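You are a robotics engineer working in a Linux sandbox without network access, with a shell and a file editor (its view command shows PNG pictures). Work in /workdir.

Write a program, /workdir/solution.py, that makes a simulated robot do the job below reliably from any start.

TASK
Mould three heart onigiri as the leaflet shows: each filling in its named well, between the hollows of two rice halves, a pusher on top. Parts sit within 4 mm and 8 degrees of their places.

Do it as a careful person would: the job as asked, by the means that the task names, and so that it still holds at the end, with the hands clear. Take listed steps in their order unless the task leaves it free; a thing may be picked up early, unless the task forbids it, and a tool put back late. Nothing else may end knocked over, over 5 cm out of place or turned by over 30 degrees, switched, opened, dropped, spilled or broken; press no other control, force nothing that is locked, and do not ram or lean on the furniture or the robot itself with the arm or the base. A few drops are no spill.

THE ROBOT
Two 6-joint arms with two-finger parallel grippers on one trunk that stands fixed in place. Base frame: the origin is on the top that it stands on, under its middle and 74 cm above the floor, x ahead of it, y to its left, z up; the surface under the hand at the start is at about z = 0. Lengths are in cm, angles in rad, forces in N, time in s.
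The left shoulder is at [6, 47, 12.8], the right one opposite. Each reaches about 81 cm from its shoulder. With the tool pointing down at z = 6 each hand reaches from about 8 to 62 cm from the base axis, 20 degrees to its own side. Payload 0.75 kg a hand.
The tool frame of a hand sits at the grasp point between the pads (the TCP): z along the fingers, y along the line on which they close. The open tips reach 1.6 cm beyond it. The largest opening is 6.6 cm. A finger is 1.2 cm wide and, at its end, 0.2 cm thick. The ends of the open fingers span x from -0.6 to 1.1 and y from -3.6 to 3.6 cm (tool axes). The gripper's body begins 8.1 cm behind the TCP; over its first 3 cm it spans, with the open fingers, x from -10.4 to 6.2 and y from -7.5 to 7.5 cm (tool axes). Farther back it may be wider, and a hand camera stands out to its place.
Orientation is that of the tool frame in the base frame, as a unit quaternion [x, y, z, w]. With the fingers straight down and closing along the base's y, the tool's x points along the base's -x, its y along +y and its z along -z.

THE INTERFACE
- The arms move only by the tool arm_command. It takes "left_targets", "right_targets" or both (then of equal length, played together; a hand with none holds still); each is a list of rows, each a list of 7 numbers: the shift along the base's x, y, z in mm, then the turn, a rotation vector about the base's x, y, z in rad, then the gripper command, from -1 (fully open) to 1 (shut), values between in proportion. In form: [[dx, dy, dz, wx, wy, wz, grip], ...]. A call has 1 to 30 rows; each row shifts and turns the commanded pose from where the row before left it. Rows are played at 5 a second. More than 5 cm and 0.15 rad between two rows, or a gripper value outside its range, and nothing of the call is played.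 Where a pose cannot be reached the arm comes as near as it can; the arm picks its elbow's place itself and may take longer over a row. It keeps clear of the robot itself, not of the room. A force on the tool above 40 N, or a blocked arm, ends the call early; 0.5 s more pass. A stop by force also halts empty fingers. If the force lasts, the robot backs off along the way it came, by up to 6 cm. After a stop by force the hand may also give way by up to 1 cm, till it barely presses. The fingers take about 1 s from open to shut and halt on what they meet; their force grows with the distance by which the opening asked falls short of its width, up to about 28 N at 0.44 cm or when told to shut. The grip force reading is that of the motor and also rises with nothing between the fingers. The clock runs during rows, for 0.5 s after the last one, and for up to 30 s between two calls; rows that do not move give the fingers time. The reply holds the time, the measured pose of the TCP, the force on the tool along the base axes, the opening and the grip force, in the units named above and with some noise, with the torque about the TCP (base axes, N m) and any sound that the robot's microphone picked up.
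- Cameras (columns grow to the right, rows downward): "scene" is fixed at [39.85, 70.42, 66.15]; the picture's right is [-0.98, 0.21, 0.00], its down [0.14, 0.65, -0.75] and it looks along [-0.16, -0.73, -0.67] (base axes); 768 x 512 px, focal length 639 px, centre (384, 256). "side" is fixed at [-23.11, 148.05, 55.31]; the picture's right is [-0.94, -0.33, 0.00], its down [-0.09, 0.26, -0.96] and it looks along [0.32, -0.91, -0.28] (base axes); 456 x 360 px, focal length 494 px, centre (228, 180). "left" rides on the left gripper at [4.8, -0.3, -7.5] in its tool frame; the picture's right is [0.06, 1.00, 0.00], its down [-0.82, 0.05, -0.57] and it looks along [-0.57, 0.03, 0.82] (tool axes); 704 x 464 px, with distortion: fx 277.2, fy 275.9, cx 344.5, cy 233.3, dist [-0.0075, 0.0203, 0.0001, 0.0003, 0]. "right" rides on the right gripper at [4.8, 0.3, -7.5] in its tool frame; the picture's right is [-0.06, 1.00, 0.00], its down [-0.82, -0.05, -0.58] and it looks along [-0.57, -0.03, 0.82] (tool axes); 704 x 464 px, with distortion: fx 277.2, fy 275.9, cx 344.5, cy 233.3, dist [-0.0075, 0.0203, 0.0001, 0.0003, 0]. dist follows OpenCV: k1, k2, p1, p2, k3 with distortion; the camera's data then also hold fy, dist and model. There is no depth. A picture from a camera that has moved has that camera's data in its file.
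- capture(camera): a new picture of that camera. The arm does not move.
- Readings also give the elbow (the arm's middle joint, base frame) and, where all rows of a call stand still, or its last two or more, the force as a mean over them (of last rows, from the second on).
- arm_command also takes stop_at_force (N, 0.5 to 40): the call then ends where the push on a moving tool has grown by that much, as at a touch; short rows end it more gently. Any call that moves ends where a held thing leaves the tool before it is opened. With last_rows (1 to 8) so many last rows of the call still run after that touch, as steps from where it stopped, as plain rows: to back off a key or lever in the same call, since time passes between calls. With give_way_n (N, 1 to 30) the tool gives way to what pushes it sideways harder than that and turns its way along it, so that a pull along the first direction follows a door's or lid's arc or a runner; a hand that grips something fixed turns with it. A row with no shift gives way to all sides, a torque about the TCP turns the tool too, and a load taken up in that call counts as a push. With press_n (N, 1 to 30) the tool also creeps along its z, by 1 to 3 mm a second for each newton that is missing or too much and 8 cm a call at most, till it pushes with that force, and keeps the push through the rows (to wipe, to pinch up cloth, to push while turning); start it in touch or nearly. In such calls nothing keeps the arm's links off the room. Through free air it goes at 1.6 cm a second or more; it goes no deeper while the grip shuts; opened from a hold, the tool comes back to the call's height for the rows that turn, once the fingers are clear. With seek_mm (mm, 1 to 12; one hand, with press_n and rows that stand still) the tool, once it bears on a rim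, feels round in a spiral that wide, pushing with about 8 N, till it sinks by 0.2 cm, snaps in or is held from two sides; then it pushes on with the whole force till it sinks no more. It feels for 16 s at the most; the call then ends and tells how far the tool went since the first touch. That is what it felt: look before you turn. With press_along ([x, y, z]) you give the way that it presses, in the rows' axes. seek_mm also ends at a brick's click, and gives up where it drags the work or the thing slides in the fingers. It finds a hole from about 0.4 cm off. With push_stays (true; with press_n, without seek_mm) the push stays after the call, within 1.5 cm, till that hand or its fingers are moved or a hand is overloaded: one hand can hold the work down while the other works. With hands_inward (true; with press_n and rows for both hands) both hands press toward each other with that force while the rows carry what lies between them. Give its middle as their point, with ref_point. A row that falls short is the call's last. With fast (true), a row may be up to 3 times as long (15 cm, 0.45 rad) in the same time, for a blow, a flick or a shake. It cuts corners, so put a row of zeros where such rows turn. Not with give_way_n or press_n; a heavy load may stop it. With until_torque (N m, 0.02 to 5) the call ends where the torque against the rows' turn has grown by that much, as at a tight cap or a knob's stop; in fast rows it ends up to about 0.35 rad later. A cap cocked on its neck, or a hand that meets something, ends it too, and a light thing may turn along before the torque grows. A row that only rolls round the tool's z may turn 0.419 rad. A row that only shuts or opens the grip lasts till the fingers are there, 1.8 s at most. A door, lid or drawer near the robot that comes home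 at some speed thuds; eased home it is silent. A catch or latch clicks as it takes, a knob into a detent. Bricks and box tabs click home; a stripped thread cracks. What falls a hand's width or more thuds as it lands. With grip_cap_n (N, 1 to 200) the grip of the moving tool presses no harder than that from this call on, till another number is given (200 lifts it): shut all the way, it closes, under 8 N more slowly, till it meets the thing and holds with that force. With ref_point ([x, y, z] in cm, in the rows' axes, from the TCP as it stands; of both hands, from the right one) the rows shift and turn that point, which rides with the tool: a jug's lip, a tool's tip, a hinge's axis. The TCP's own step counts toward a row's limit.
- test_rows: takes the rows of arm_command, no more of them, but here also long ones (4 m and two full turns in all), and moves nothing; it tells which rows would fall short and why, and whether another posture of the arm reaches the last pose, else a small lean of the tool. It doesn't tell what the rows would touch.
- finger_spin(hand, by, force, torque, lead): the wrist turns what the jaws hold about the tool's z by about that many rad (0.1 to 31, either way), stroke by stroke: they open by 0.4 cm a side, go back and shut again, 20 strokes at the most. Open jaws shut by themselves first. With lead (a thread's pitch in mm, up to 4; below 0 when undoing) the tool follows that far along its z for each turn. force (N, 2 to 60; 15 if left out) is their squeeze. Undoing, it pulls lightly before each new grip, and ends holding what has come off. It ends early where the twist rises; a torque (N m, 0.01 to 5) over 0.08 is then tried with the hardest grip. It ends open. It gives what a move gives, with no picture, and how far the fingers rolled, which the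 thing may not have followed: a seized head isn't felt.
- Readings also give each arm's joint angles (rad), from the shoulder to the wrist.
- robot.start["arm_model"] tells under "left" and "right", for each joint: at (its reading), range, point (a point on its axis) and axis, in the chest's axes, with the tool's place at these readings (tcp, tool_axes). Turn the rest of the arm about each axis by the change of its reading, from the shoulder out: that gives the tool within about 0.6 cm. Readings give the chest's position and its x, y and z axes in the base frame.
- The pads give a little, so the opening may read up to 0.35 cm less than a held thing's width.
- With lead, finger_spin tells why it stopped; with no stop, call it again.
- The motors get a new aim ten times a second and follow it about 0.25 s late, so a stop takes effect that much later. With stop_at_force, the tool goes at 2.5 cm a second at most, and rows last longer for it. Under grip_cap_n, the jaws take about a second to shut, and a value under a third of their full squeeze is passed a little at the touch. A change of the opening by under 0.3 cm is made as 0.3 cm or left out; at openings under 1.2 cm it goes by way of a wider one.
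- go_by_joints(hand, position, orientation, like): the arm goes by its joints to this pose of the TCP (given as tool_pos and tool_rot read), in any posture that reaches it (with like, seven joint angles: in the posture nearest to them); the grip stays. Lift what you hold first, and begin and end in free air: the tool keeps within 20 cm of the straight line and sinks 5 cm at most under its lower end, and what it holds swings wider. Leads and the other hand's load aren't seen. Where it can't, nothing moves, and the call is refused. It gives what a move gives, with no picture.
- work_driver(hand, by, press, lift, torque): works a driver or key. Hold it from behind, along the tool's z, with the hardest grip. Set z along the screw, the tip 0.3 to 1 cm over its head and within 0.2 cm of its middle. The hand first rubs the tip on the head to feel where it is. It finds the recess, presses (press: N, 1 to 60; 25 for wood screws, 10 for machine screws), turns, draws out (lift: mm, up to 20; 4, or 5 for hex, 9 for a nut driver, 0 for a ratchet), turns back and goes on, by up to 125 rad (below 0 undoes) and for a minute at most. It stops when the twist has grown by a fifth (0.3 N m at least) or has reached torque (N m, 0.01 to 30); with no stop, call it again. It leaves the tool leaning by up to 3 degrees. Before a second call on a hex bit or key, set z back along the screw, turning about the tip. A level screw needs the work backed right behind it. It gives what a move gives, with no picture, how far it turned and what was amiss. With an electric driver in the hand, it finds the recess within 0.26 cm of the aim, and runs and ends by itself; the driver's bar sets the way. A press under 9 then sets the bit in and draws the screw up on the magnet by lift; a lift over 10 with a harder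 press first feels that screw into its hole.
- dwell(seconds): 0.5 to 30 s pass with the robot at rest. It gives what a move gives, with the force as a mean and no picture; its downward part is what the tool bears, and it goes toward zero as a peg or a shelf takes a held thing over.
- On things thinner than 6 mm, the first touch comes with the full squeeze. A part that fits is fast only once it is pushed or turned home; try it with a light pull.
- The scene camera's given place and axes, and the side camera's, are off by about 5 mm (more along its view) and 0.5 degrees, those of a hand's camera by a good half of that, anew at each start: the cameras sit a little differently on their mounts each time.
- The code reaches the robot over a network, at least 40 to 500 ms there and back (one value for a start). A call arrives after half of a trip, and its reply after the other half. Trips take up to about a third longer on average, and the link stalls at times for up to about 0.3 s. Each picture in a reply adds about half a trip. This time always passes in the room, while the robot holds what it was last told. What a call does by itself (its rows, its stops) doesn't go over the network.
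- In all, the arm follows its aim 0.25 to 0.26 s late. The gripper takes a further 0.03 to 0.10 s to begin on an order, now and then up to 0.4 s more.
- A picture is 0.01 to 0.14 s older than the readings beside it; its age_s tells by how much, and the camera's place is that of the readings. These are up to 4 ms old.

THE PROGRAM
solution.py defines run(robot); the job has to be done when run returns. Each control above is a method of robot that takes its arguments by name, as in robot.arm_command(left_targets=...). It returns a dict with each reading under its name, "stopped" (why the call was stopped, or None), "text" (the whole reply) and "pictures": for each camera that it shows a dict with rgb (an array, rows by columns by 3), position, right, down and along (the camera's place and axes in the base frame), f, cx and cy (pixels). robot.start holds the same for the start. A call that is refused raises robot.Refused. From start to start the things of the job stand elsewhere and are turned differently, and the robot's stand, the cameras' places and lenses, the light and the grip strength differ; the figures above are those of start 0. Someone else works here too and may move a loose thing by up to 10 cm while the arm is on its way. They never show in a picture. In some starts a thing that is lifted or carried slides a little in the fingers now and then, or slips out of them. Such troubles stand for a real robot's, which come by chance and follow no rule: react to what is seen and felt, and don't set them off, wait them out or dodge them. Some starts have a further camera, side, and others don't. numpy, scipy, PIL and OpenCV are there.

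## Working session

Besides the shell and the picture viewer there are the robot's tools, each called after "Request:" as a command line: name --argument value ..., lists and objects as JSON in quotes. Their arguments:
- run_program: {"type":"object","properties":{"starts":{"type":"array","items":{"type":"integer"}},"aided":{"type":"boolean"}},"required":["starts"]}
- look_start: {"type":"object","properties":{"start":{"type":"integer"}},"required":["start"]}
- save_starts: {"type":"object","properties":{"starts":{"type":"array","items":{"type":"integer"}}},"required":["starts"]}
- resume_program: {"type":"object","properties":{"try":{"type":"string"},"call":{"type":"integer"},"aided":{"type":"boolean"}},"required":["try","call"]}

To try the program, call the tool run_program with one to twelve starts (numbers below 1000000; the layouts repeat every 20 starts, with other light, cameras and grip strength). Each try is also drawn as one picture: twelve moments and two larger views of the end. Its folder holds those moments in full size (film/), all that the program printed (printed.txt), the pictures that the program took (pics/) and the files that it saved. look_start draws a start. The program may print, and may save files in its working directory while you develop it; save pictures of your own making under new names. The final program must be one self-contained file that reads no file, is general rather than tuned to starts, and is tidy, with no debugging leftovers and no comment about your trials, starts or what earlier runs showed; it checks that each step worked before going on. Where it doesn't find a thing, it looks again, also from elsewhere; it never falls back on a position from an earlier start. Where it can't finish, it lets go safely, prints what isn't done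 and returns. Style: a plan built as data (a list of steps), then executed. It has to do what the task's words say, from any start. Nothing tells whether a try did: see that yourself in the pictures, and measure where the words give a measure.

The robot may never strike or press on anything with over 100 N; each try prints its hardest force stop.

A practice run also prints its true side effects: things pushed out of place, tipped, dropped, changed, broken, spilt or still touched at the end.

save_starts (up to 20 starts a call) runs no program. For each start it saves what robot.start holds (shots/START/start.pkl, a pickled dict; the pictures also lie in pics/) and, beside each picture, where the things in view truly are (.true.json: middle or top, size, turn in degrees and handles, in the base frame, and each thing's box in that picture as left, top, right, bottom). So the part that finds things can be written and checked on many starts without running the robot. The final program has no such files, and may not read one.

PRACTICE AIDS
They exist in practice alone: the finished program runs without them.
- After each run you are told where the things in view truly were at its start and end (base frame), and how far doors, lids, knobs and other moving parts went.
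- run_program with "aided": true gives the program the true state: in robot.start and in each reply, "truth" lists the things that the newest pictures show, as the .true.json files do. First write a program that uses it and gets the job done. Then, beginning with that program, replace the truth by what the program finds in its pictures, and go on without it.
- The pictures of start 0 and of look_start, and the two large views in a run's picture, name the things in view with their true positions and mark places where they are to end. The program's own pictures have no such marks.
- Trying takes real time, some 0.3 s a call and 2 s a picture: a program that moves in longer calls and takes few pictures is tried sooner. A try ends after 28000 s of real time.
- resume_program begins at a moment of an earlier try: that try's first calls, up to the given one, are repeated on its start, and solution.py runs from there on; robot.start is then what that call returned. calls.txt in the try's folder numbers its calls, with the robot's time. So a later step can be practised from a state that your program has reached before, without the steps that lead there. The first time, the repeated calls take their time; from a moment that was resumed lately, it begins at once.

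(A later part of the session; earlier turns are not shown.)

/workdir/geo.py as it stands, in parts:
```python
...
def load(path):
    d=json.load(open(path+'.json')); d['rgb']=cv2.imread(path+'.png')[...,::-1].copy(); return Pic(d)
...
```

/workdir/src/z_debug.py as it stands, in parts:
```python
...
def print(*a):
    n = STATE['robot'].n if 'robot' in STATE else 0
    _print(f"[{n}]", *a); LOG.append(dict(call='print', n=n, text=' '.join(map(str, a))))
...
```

```bash
cd /workdir; sed -n 1,60p runs/012_start4063/calls.txt | cut -c1-220; wc -l runs/012_start*/calls.txt; cat runs/012_start4063/pics/038_left.json | head -40
```

```text
1 3.4 s arm_command
2 8.5 s arm_command
3 8.6 s capture
4 14.7 s arm_command
5 14.8 s capture
6 22.3 s arm_command
7 24.5 s arm_command
8 24.6 s capture
9 26.7 s arm_command
10 26.9 s capture
11 28.1 s arm_command
12 29.1 s arm_command
13 29.2 s capture
14 32.2 s arm_command
15 32.3 s capture
16 33.9 s arm_command
17 34.0 s capture
18 36.9 s arm_command
19 37.0 s capture
20 39.1 s arm_command
21 39.2 s capture
22 40.4 s arm_command
23 41.6 s arm_command
24 42.6 s arm_command
25 43.6 s arm_command
26 43.7 s capture
27 45.0 s arm_command
28 46.0 s arm_command
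29 47.0 s arm_command
30 48.0 s arm_command
31 48.2 s capture
32 49.5 s arm_command
33 51.1 s arm_command
34 52.4 s arm_command
35 52.5 s capture
36 59.6 s arm_command
37 61.2 s arm_command
38 61.4 s capture
39 63.5 s arm_command
40 63.7 s capture
41 64.9 s arm_command
42 65.9 s arm_command
43 66.9 s arm_command
44 68.0 s arm_command
45 68.1 s capture
46 71.1 s arm_command
47 71.2 s capture
48 72.8 s arm_command
49 72.9 s capture
50 75.7 s arm_command
51 75.8 s capture
52 78.1 s arm_command
53 78.3 s capture
54 79.5 s arm_command
55 80.5 s arm_command
56 80.6 s capture
57 81.9 s arm_command
58 82.9 s arm_command
59 84.0 s arm_command
60 84.1 s capture
   406 runs/012_start1000/calls.txt
   414 runs/012_start10189/calls.txt
   380 runs/012_start11210/calls.txt
   403 runs/012_start12231/calls.txt
   417 runs/012_start2021/calls.txt
   407 runs/012_start3042/calls.txt
   384 runs/012_start4063/calls.txt
   393 runs/012_start5084/calls.txt
   390 runs/012_start6105/calls.txt
   397 runs/012_start7126/calls.txt
   433 runs/012_start8147/calls.txt
   427 runs/012_start9168/calls.txt
  4851 total
{"position": [35.71, 7.59, 14.89], "right": [0.7213, -0.6926, -0.0097], "down": [-0.6096, -0.6414, 0.466], "along": [-0.3289, -0.3303, -0.8848], "f": 277.2, "cx": 344.5, "cy": 233.3, "fy": 275.9, "dist": [-0.0075, 0.0203, 0.0001, 0.0003, 0], "model": "radial", "age_s": 0.046}
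```

View /workdir/runs/012_start4063/film.png

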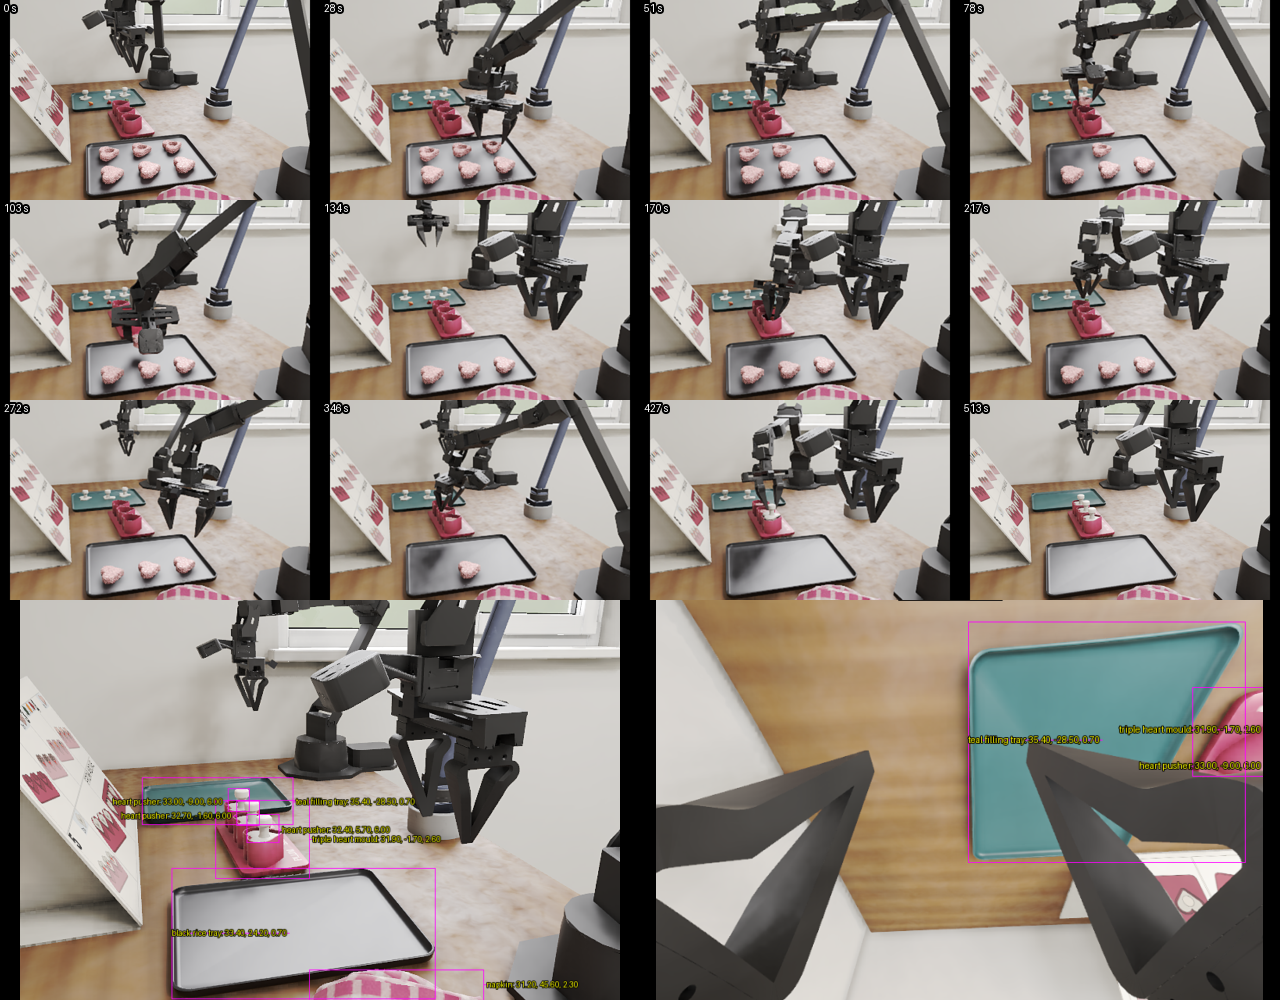

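```bash
cd /workdir; cat > tmp/seatpics.py <<'EOF'
import sys,glob,json,os,cv2,numpy as np
def pics(run):
    out=[]
    for f in sorted(glob.glob(f'runs/{run}/pics/*.json')):
        b=os.path.basename(f)[:-5]
        if b.startswith('000') or 'true' in b: continue
        d=json.load(open(f)); n,side=b.split('_')
        p=np.array(d['position']); a=np.array(d['along'])
        out.append(dict(n=int(n),side=side,p=p,a=a,file=f[:-5]+'.png',d=d))
    return sorted(out,key=lambda e:e['n'])
def tcp(e):
    d=e['d']; R=np.array([d['right'],d['down'],d['along']]).T
    s=1 if e['side']=='left' else -1
    C=np.array([[0.06*s,1,0],[-0.82,0.05*s,-0.57],[-0.57,0.03*s,0.82]]).T
    T=R@C.T
    return e['p']-T@np.array([4.8,-0.3*s,-7.5])
def seats(run):
    P=pics(run); out=[]
    for i in range(1,len(P)):
        a,b=P[i-1],P[i]
        if a['side']!=b['side']: continue
        ta,tb=tcp(a),tcp(b)
        if abs(ta[1])<16 and np.hypot(*(ta-tb)[:2])<3.5 and tb[2]-ta[2]>3.3 and 3<ta[2]<9.5 and tb[2]<17: out.append(b)
    return out
if __name__=='__main__':
    for run in sys.argv[1:]:
        print(run,[(e['n'],e['side'][0]) for e in seats(run)])
EOF
python tmp/seatpics.py $(ls runs | grep ^012)
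```

```text
012_start1000 [(44, 'l'), (77, 'l'), (119, 'l'), (171, 'r'), (209, 'r'), (241, 'r'), (275, 'l'), (304, 'l'), (351, 'l'), (386, 'r'), (418, 'r'), (449, 'r')]
012_start10189 [(48, 'l'), (83, 'l'), (116, 'l'), (160, 'r'), (202, 'r'), (237, 'r'), (285, 'l'), (318, 'l'), (348, 'l'), (395, 'r'), (425, 'r'), (457, 'r')]
012_start11210 [(44, 'l'), (79, 'l'), (117, 'l'), (166, 'r'), (198, 'r'), (228, 'r'), (260, 'l'), (294, 'l'), (323, 'l'), (362, 'r'), (392, 'r'), (425, 'r')]
012_start12231 [(43, 'l'), (83, 'l'), (117, 'l'), (158, 'r'), (191, 'r'), (230, 'r'), (261, 'l'), (311, 'l'), (342, 'l'), (374, 'r'), (405, 'r'), (446, 'r')]
012_start2021 [(41, 'l'), (75, 'l'), (115, 'l'), (178, 'r'), (224, 'r'), (271, 'r'), (302, 'l'), (332, 'l'), (360, 'l'), (401, 'r'), (428, 'r'), (459, 'r')]
012_start3042 [(41, 'l'), (80, 'l'), (110, 'l'), (166, 'r'), (198, 'r'), (230, 'r'), (270, 'l'), (304, 'l'), (336, 'l'), (383, 'r'), (419, 'r'), (449, 'r')]
012_start4063 [(43, 'l'), (77, 'l'), (108, 'l'), (153, 'r'), (186, 'r'), (231, 'r'), (262, 'l'), (298, 'l'), (332, 'l'), (365, 'r'), (397, 'r'), (426, 'r')]
012_start5084 [(48, 'l'), (91, 'l'), (131, 'l'), (173, 'r'), (204, 'r'), (241, 'r'), (279, 'l'), (306, 'l'), (337, 'l'), (368, 'r'), (396, 'r'), (436, 'r')]
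012_start6105 [(41, 'l'), (72, 'l'), (116, 'l'), (161, 'r'), (195, 'r'), (227, 'r'), (262, 'l'), (294, 'l'), (334, 'l'), (367, 'r'), (408, 'r'), (437, 'r')]
012_start7126 [(43, 'l'), (77, 'l'), (115, 'l'), (156, 'r'), (199, 'r'), (235, 'r'), (265, 'l'), (296, 'l'), (341, 'l'), (375, 'r'), (405, 'r'), (440, 'r')]
012_start8147 [(54, 'l'), (90, 'l'), (127, 'l'), (180, 'r'), (212, 'r'), (247, 'r'), (300, 'l'), (346, 'l'), (375, 'l'), (417, 'r'), (449, 'r'), (482, 'r')]
012_start9168 [(44, 'l'), (90, 'l'), (130, 'l'), (180, 'r'), (214, 'r'), (249, 'r'), (285, 'l'), (318, 'l'), (361, 'l'), (394, 'r'), (433, 'r'), (470, 'r')]
```

```bash
cd /workdir; cat > tmp/seatmont.py <<'EOF'
import sys; sys.path.insert(0,'tmp')
from seatpics import *
def crop(e,z):
    d=e['d']; R=np.array([d['right'],d['down'],d['along']])
    t=tcp(e); q=R@(np.array([t[0],t[1],z])-e['p']); u=q[:2]/q[2]*d['f']+[d['cx'],d['cy']]
    im=cv2.imread(e['file']); im=cv2.copyMakeBorder(im,200,200,200,200,0)
    x,y=np.int32(u)+200
    c=im[y-100:y+100,x-105:x+105].copy()
    return c
which=[int(k) for k in sys.argv[1].split(',')]
rows=[]
for run in sys.argv[2:]:
    S=seats(run); r=[]
    for k in which:
        c=crop(S[k],4); cv2.putText(c,f"{run[9:]} #{S[k]['n']}",(2,12),0,.42,(0,255,255),1,cv2.LINE_AA); r.append(c)
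    rows.append(np.hstack(r))
if len(which)==3:
    rows+= [np.zeros_like(rows[0])]*(len(rows)%2)
    rows=[np.hstack(rows[i:i+2]) for i in range(0,len(rows),2)]
cv2.imwrite('tmp/v.png',np.vstack(rows))
EOF
python tmp/seatmont.py 3,4,5 $(ls runs | grep ^012)
```

```text
(no output)
```

View /workdir/tmp/v.png

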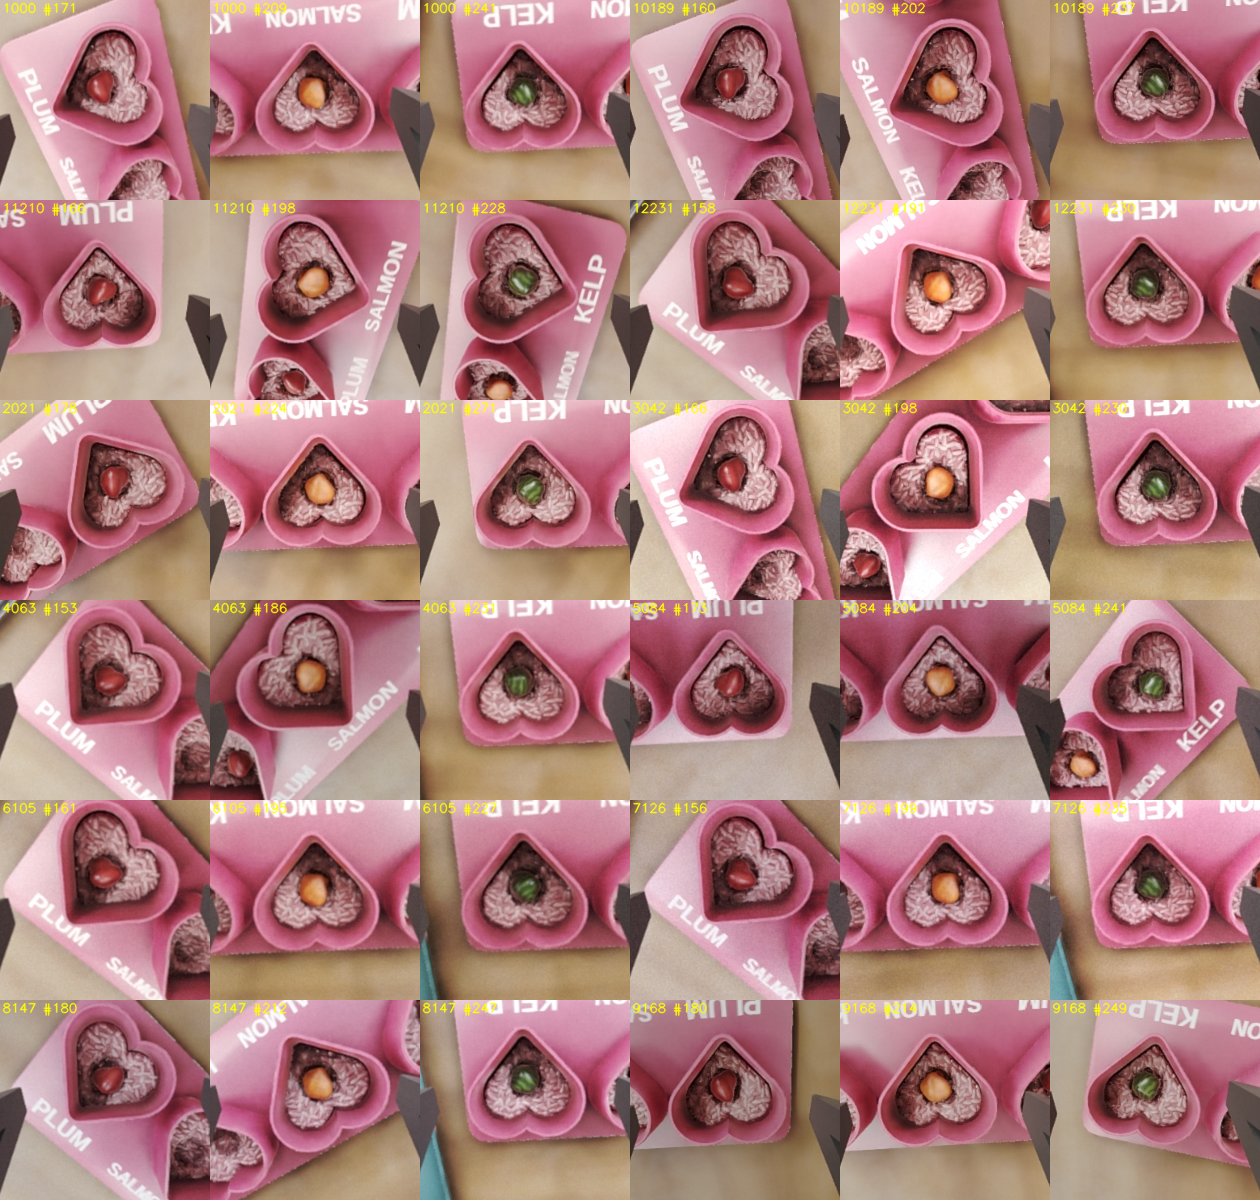

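```bash
cd /workdir; python tmp/seatmont.py 6,7,8 $(ls runs | grep ^012); cp tmp/v.png tmp/v_up.png; grep -h -v -E "^[0-9]+ [0-9.]+ s (arm_command|capture)$" runs/012_start*/calls.txt | head; python - <<'EOF'
import sys; sys.path.insert(0,'tmp')
from seatpics import *
np.set_printoptions(precision=1,suppress=True)
for run,lo,hi in (('012_start4063',0,110),('012_start4063',232,335),('012_start12231',262,312)):
    print(run)
    print('; '.join(f"{e['n']} {tcp(e)}" for e in pics(run) if lo<=e['n']<=hi))
EOF
```

```text
012_start4063
4 [32.1  4.2 23.6]; 7 [34.  20.5 23.5]; 11 [25.3 18.9 10.8]; 13 [25.2 19.2  4.4]; 17 [25.2 19.1  2.7]; 19 [25.2 19.2  2.6]; 22 [25.2 19.1  5.2]; 24 [29.3  1.3 12. ]; 27 [33.   4.8  8.8]; 32 [33.   4.9  7.8]; 38 [33.   4.9  6.9]; 43 [32.9  5.  11.3]; 47 [41.5 19.5 10.6]; 49 [41.4 19.4  4.7]; 55 [41.3 19.4  2.3]; 58 [41.3 19.4  2.2]; 60 [41.3 19.4  4.5]; 62 [32.4  4.  12. ]; 65 [32.9 -1.5  8.8]; 68 [32.9 -1.3  7.3]; 73 [32.9 -1.2  6.6]; 77 [32.9 -1.1 10.4]; 80 [33.1 20.4 10.4]; 82 [32.7 20.3  4.1]; 88 [32.7 20.4  2. ]; 90 [32.7 20.5  1.9]; 93 [32.7 20.6  4.3]; 95 [32.6 -3.  11.3]; 97 [32.9 -8.2  8.5]; 101 [32.8 -8.2  7. ]; 103 [32.8 -8.1  6. ]; 108 [32.9 -8.  10.1]
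012_start4063
236 [26.  28.6 10.5]; 238 [25.7 28.8  4.8]; 243 [25.7 28.7  2.9]; 245 [25.7 28.8  3. ]; 247 [25.8 28.8  5.7]; 250 [29.2  1.3 12. ]; 252 [33.   4.6  9.2]; 255 [32.9  4.7  8.2]; 258 [32.9  4.8  6.8]; 262 [33.   4.8 11.7]; 266 [42.1 29.4 11. ]; 268 [41.9 29.3  4.6]; 273 [41.8 29.2  2.3]; 275 [41.8 29.1  2.4]; 277 [41.7 29.2  4.9]; 281 [29.   2.2 12.2]; 283 [32.6 -1.1  9.1]; 288 [32.8 -1.   7.5]; 290 [32.9 -1.   7.8]; 293 [32.8 -1.   6.7]; 298 [32.6 -0.8 10.4]; 301 [33.4 30.  10.4]; 303 [33.3 30.   4.1]; 309 [33.2 29.9  2.2]; 311 [33.2 29.9  2.3]; 313 [33.5 29.8  4.9]; 315 [32.2 -3.1 11.9]; 317 [32.7 -8.5  8.8]; 322 [32.7 -8.3  7.3]; 332 [32.8 -7.6 11.7]
012_start12231
263 [36.  28.8 11.2]; 266 [36.1 28.9  4.8]; 270 [36.1 28.9  2.7]; 272 [36.  28.9  2.7]; 274 [36.1 28.9  5.4]; 281 [30.3  0.2 12.3]; 283 [32.5  3.1 24.3]; 285 [34.3 19.3 24.3]; 287 [35.5 28.9 10.5]; 289 [36.  28.8  5. ]; 292 [36.  28.7  2.7]; 294 [36.  28.7  2.6]; 297 [36.2 28.6  5.4]; 299 [34.6  1.6 11.8]; 301 [31.  -1.9  9.5]; 304 [30.9 -1.9  8.4]; 307 [30.9 -1.9  7.3]; 311 [30.9 -1.8 11.7]
```

View /workdir/tmp/v_up.png

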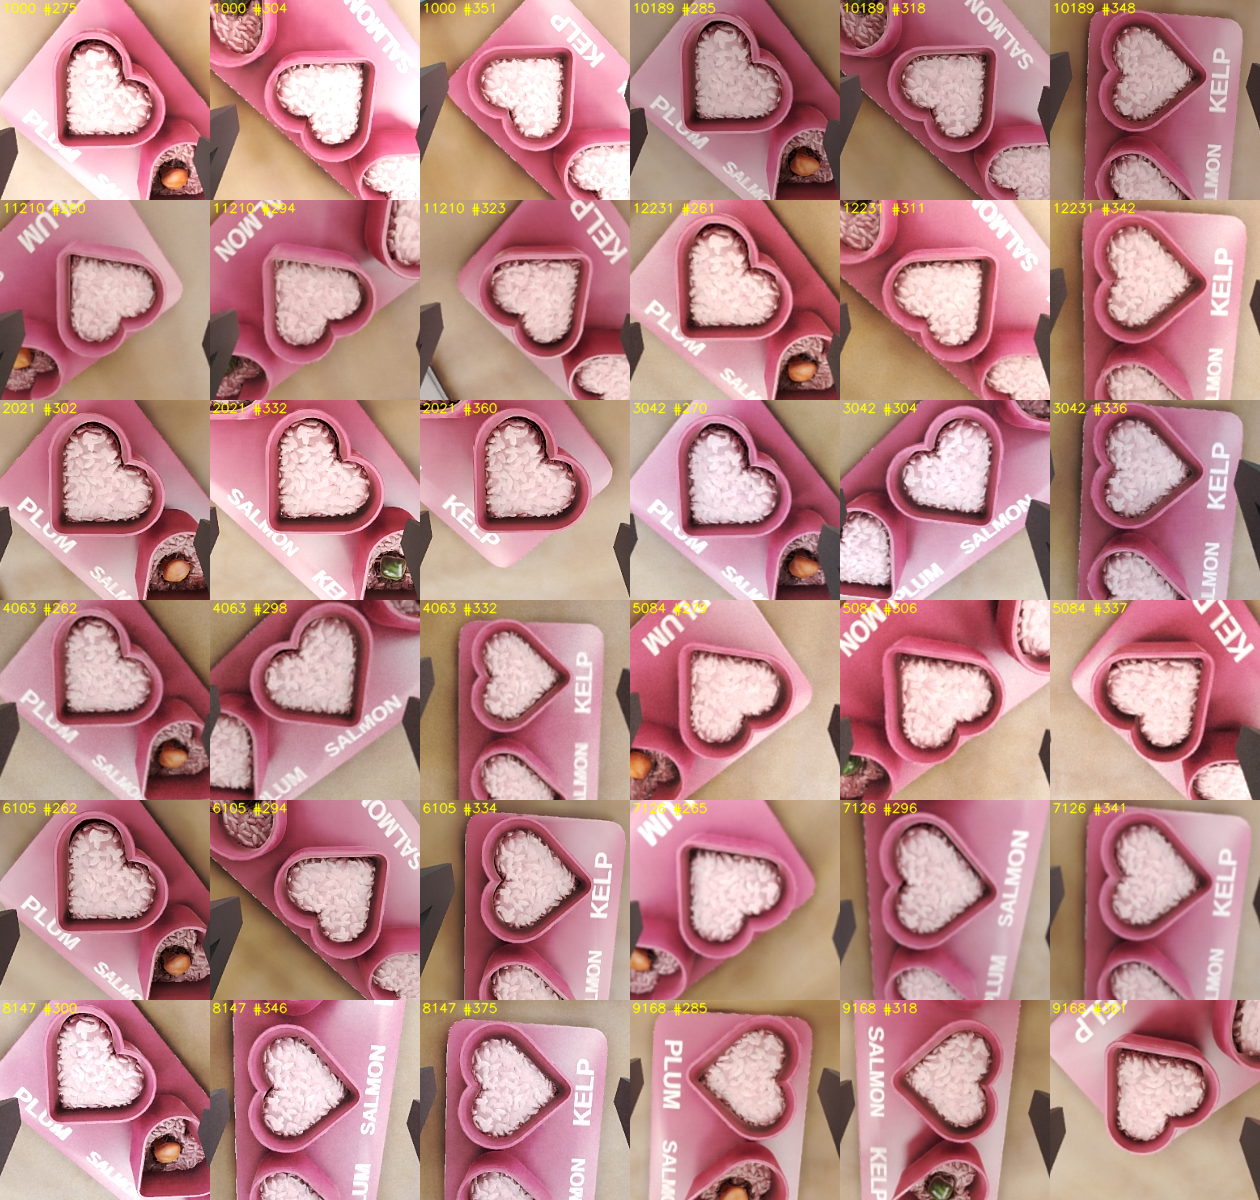

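```bash
cd /workdir; python - <<'EOF'
import cv2,numpy as np
ims=[]
for run,ns in (('4063',(311,313,315,317,322,332)),('12231',(272,274,281,285,287,297))):
    for n in ns:
        im=cv2.imread(f'runs/012_start{run}/pics/{n:03d}_left.png'); im=cv2.resize(im,None,fx=.6,fy=.6,interpolation=cv2.INTER_AREA)
        cv2.putText(im,f'{run} #{n}',(4,16),0,.5,(0,255,255),1,cv2.LINE_AA); ims.append(im)
cv2.imwrite('tmp/v.png',np.vstack([np.hstack(ims[i:i+3]) for i in range(0,12,3)]))
EOF
cat runs/012_start12231/printed.txt; for s in 8147 10189; do cat runs/012_start$s/printed.txt; done
```

```text
the left arm stopped: stopped in row 5 (left hand): the held thing left the tool; the commanded pose is now the measured one
the lower half is not where it was
the upper half is not where it was
```

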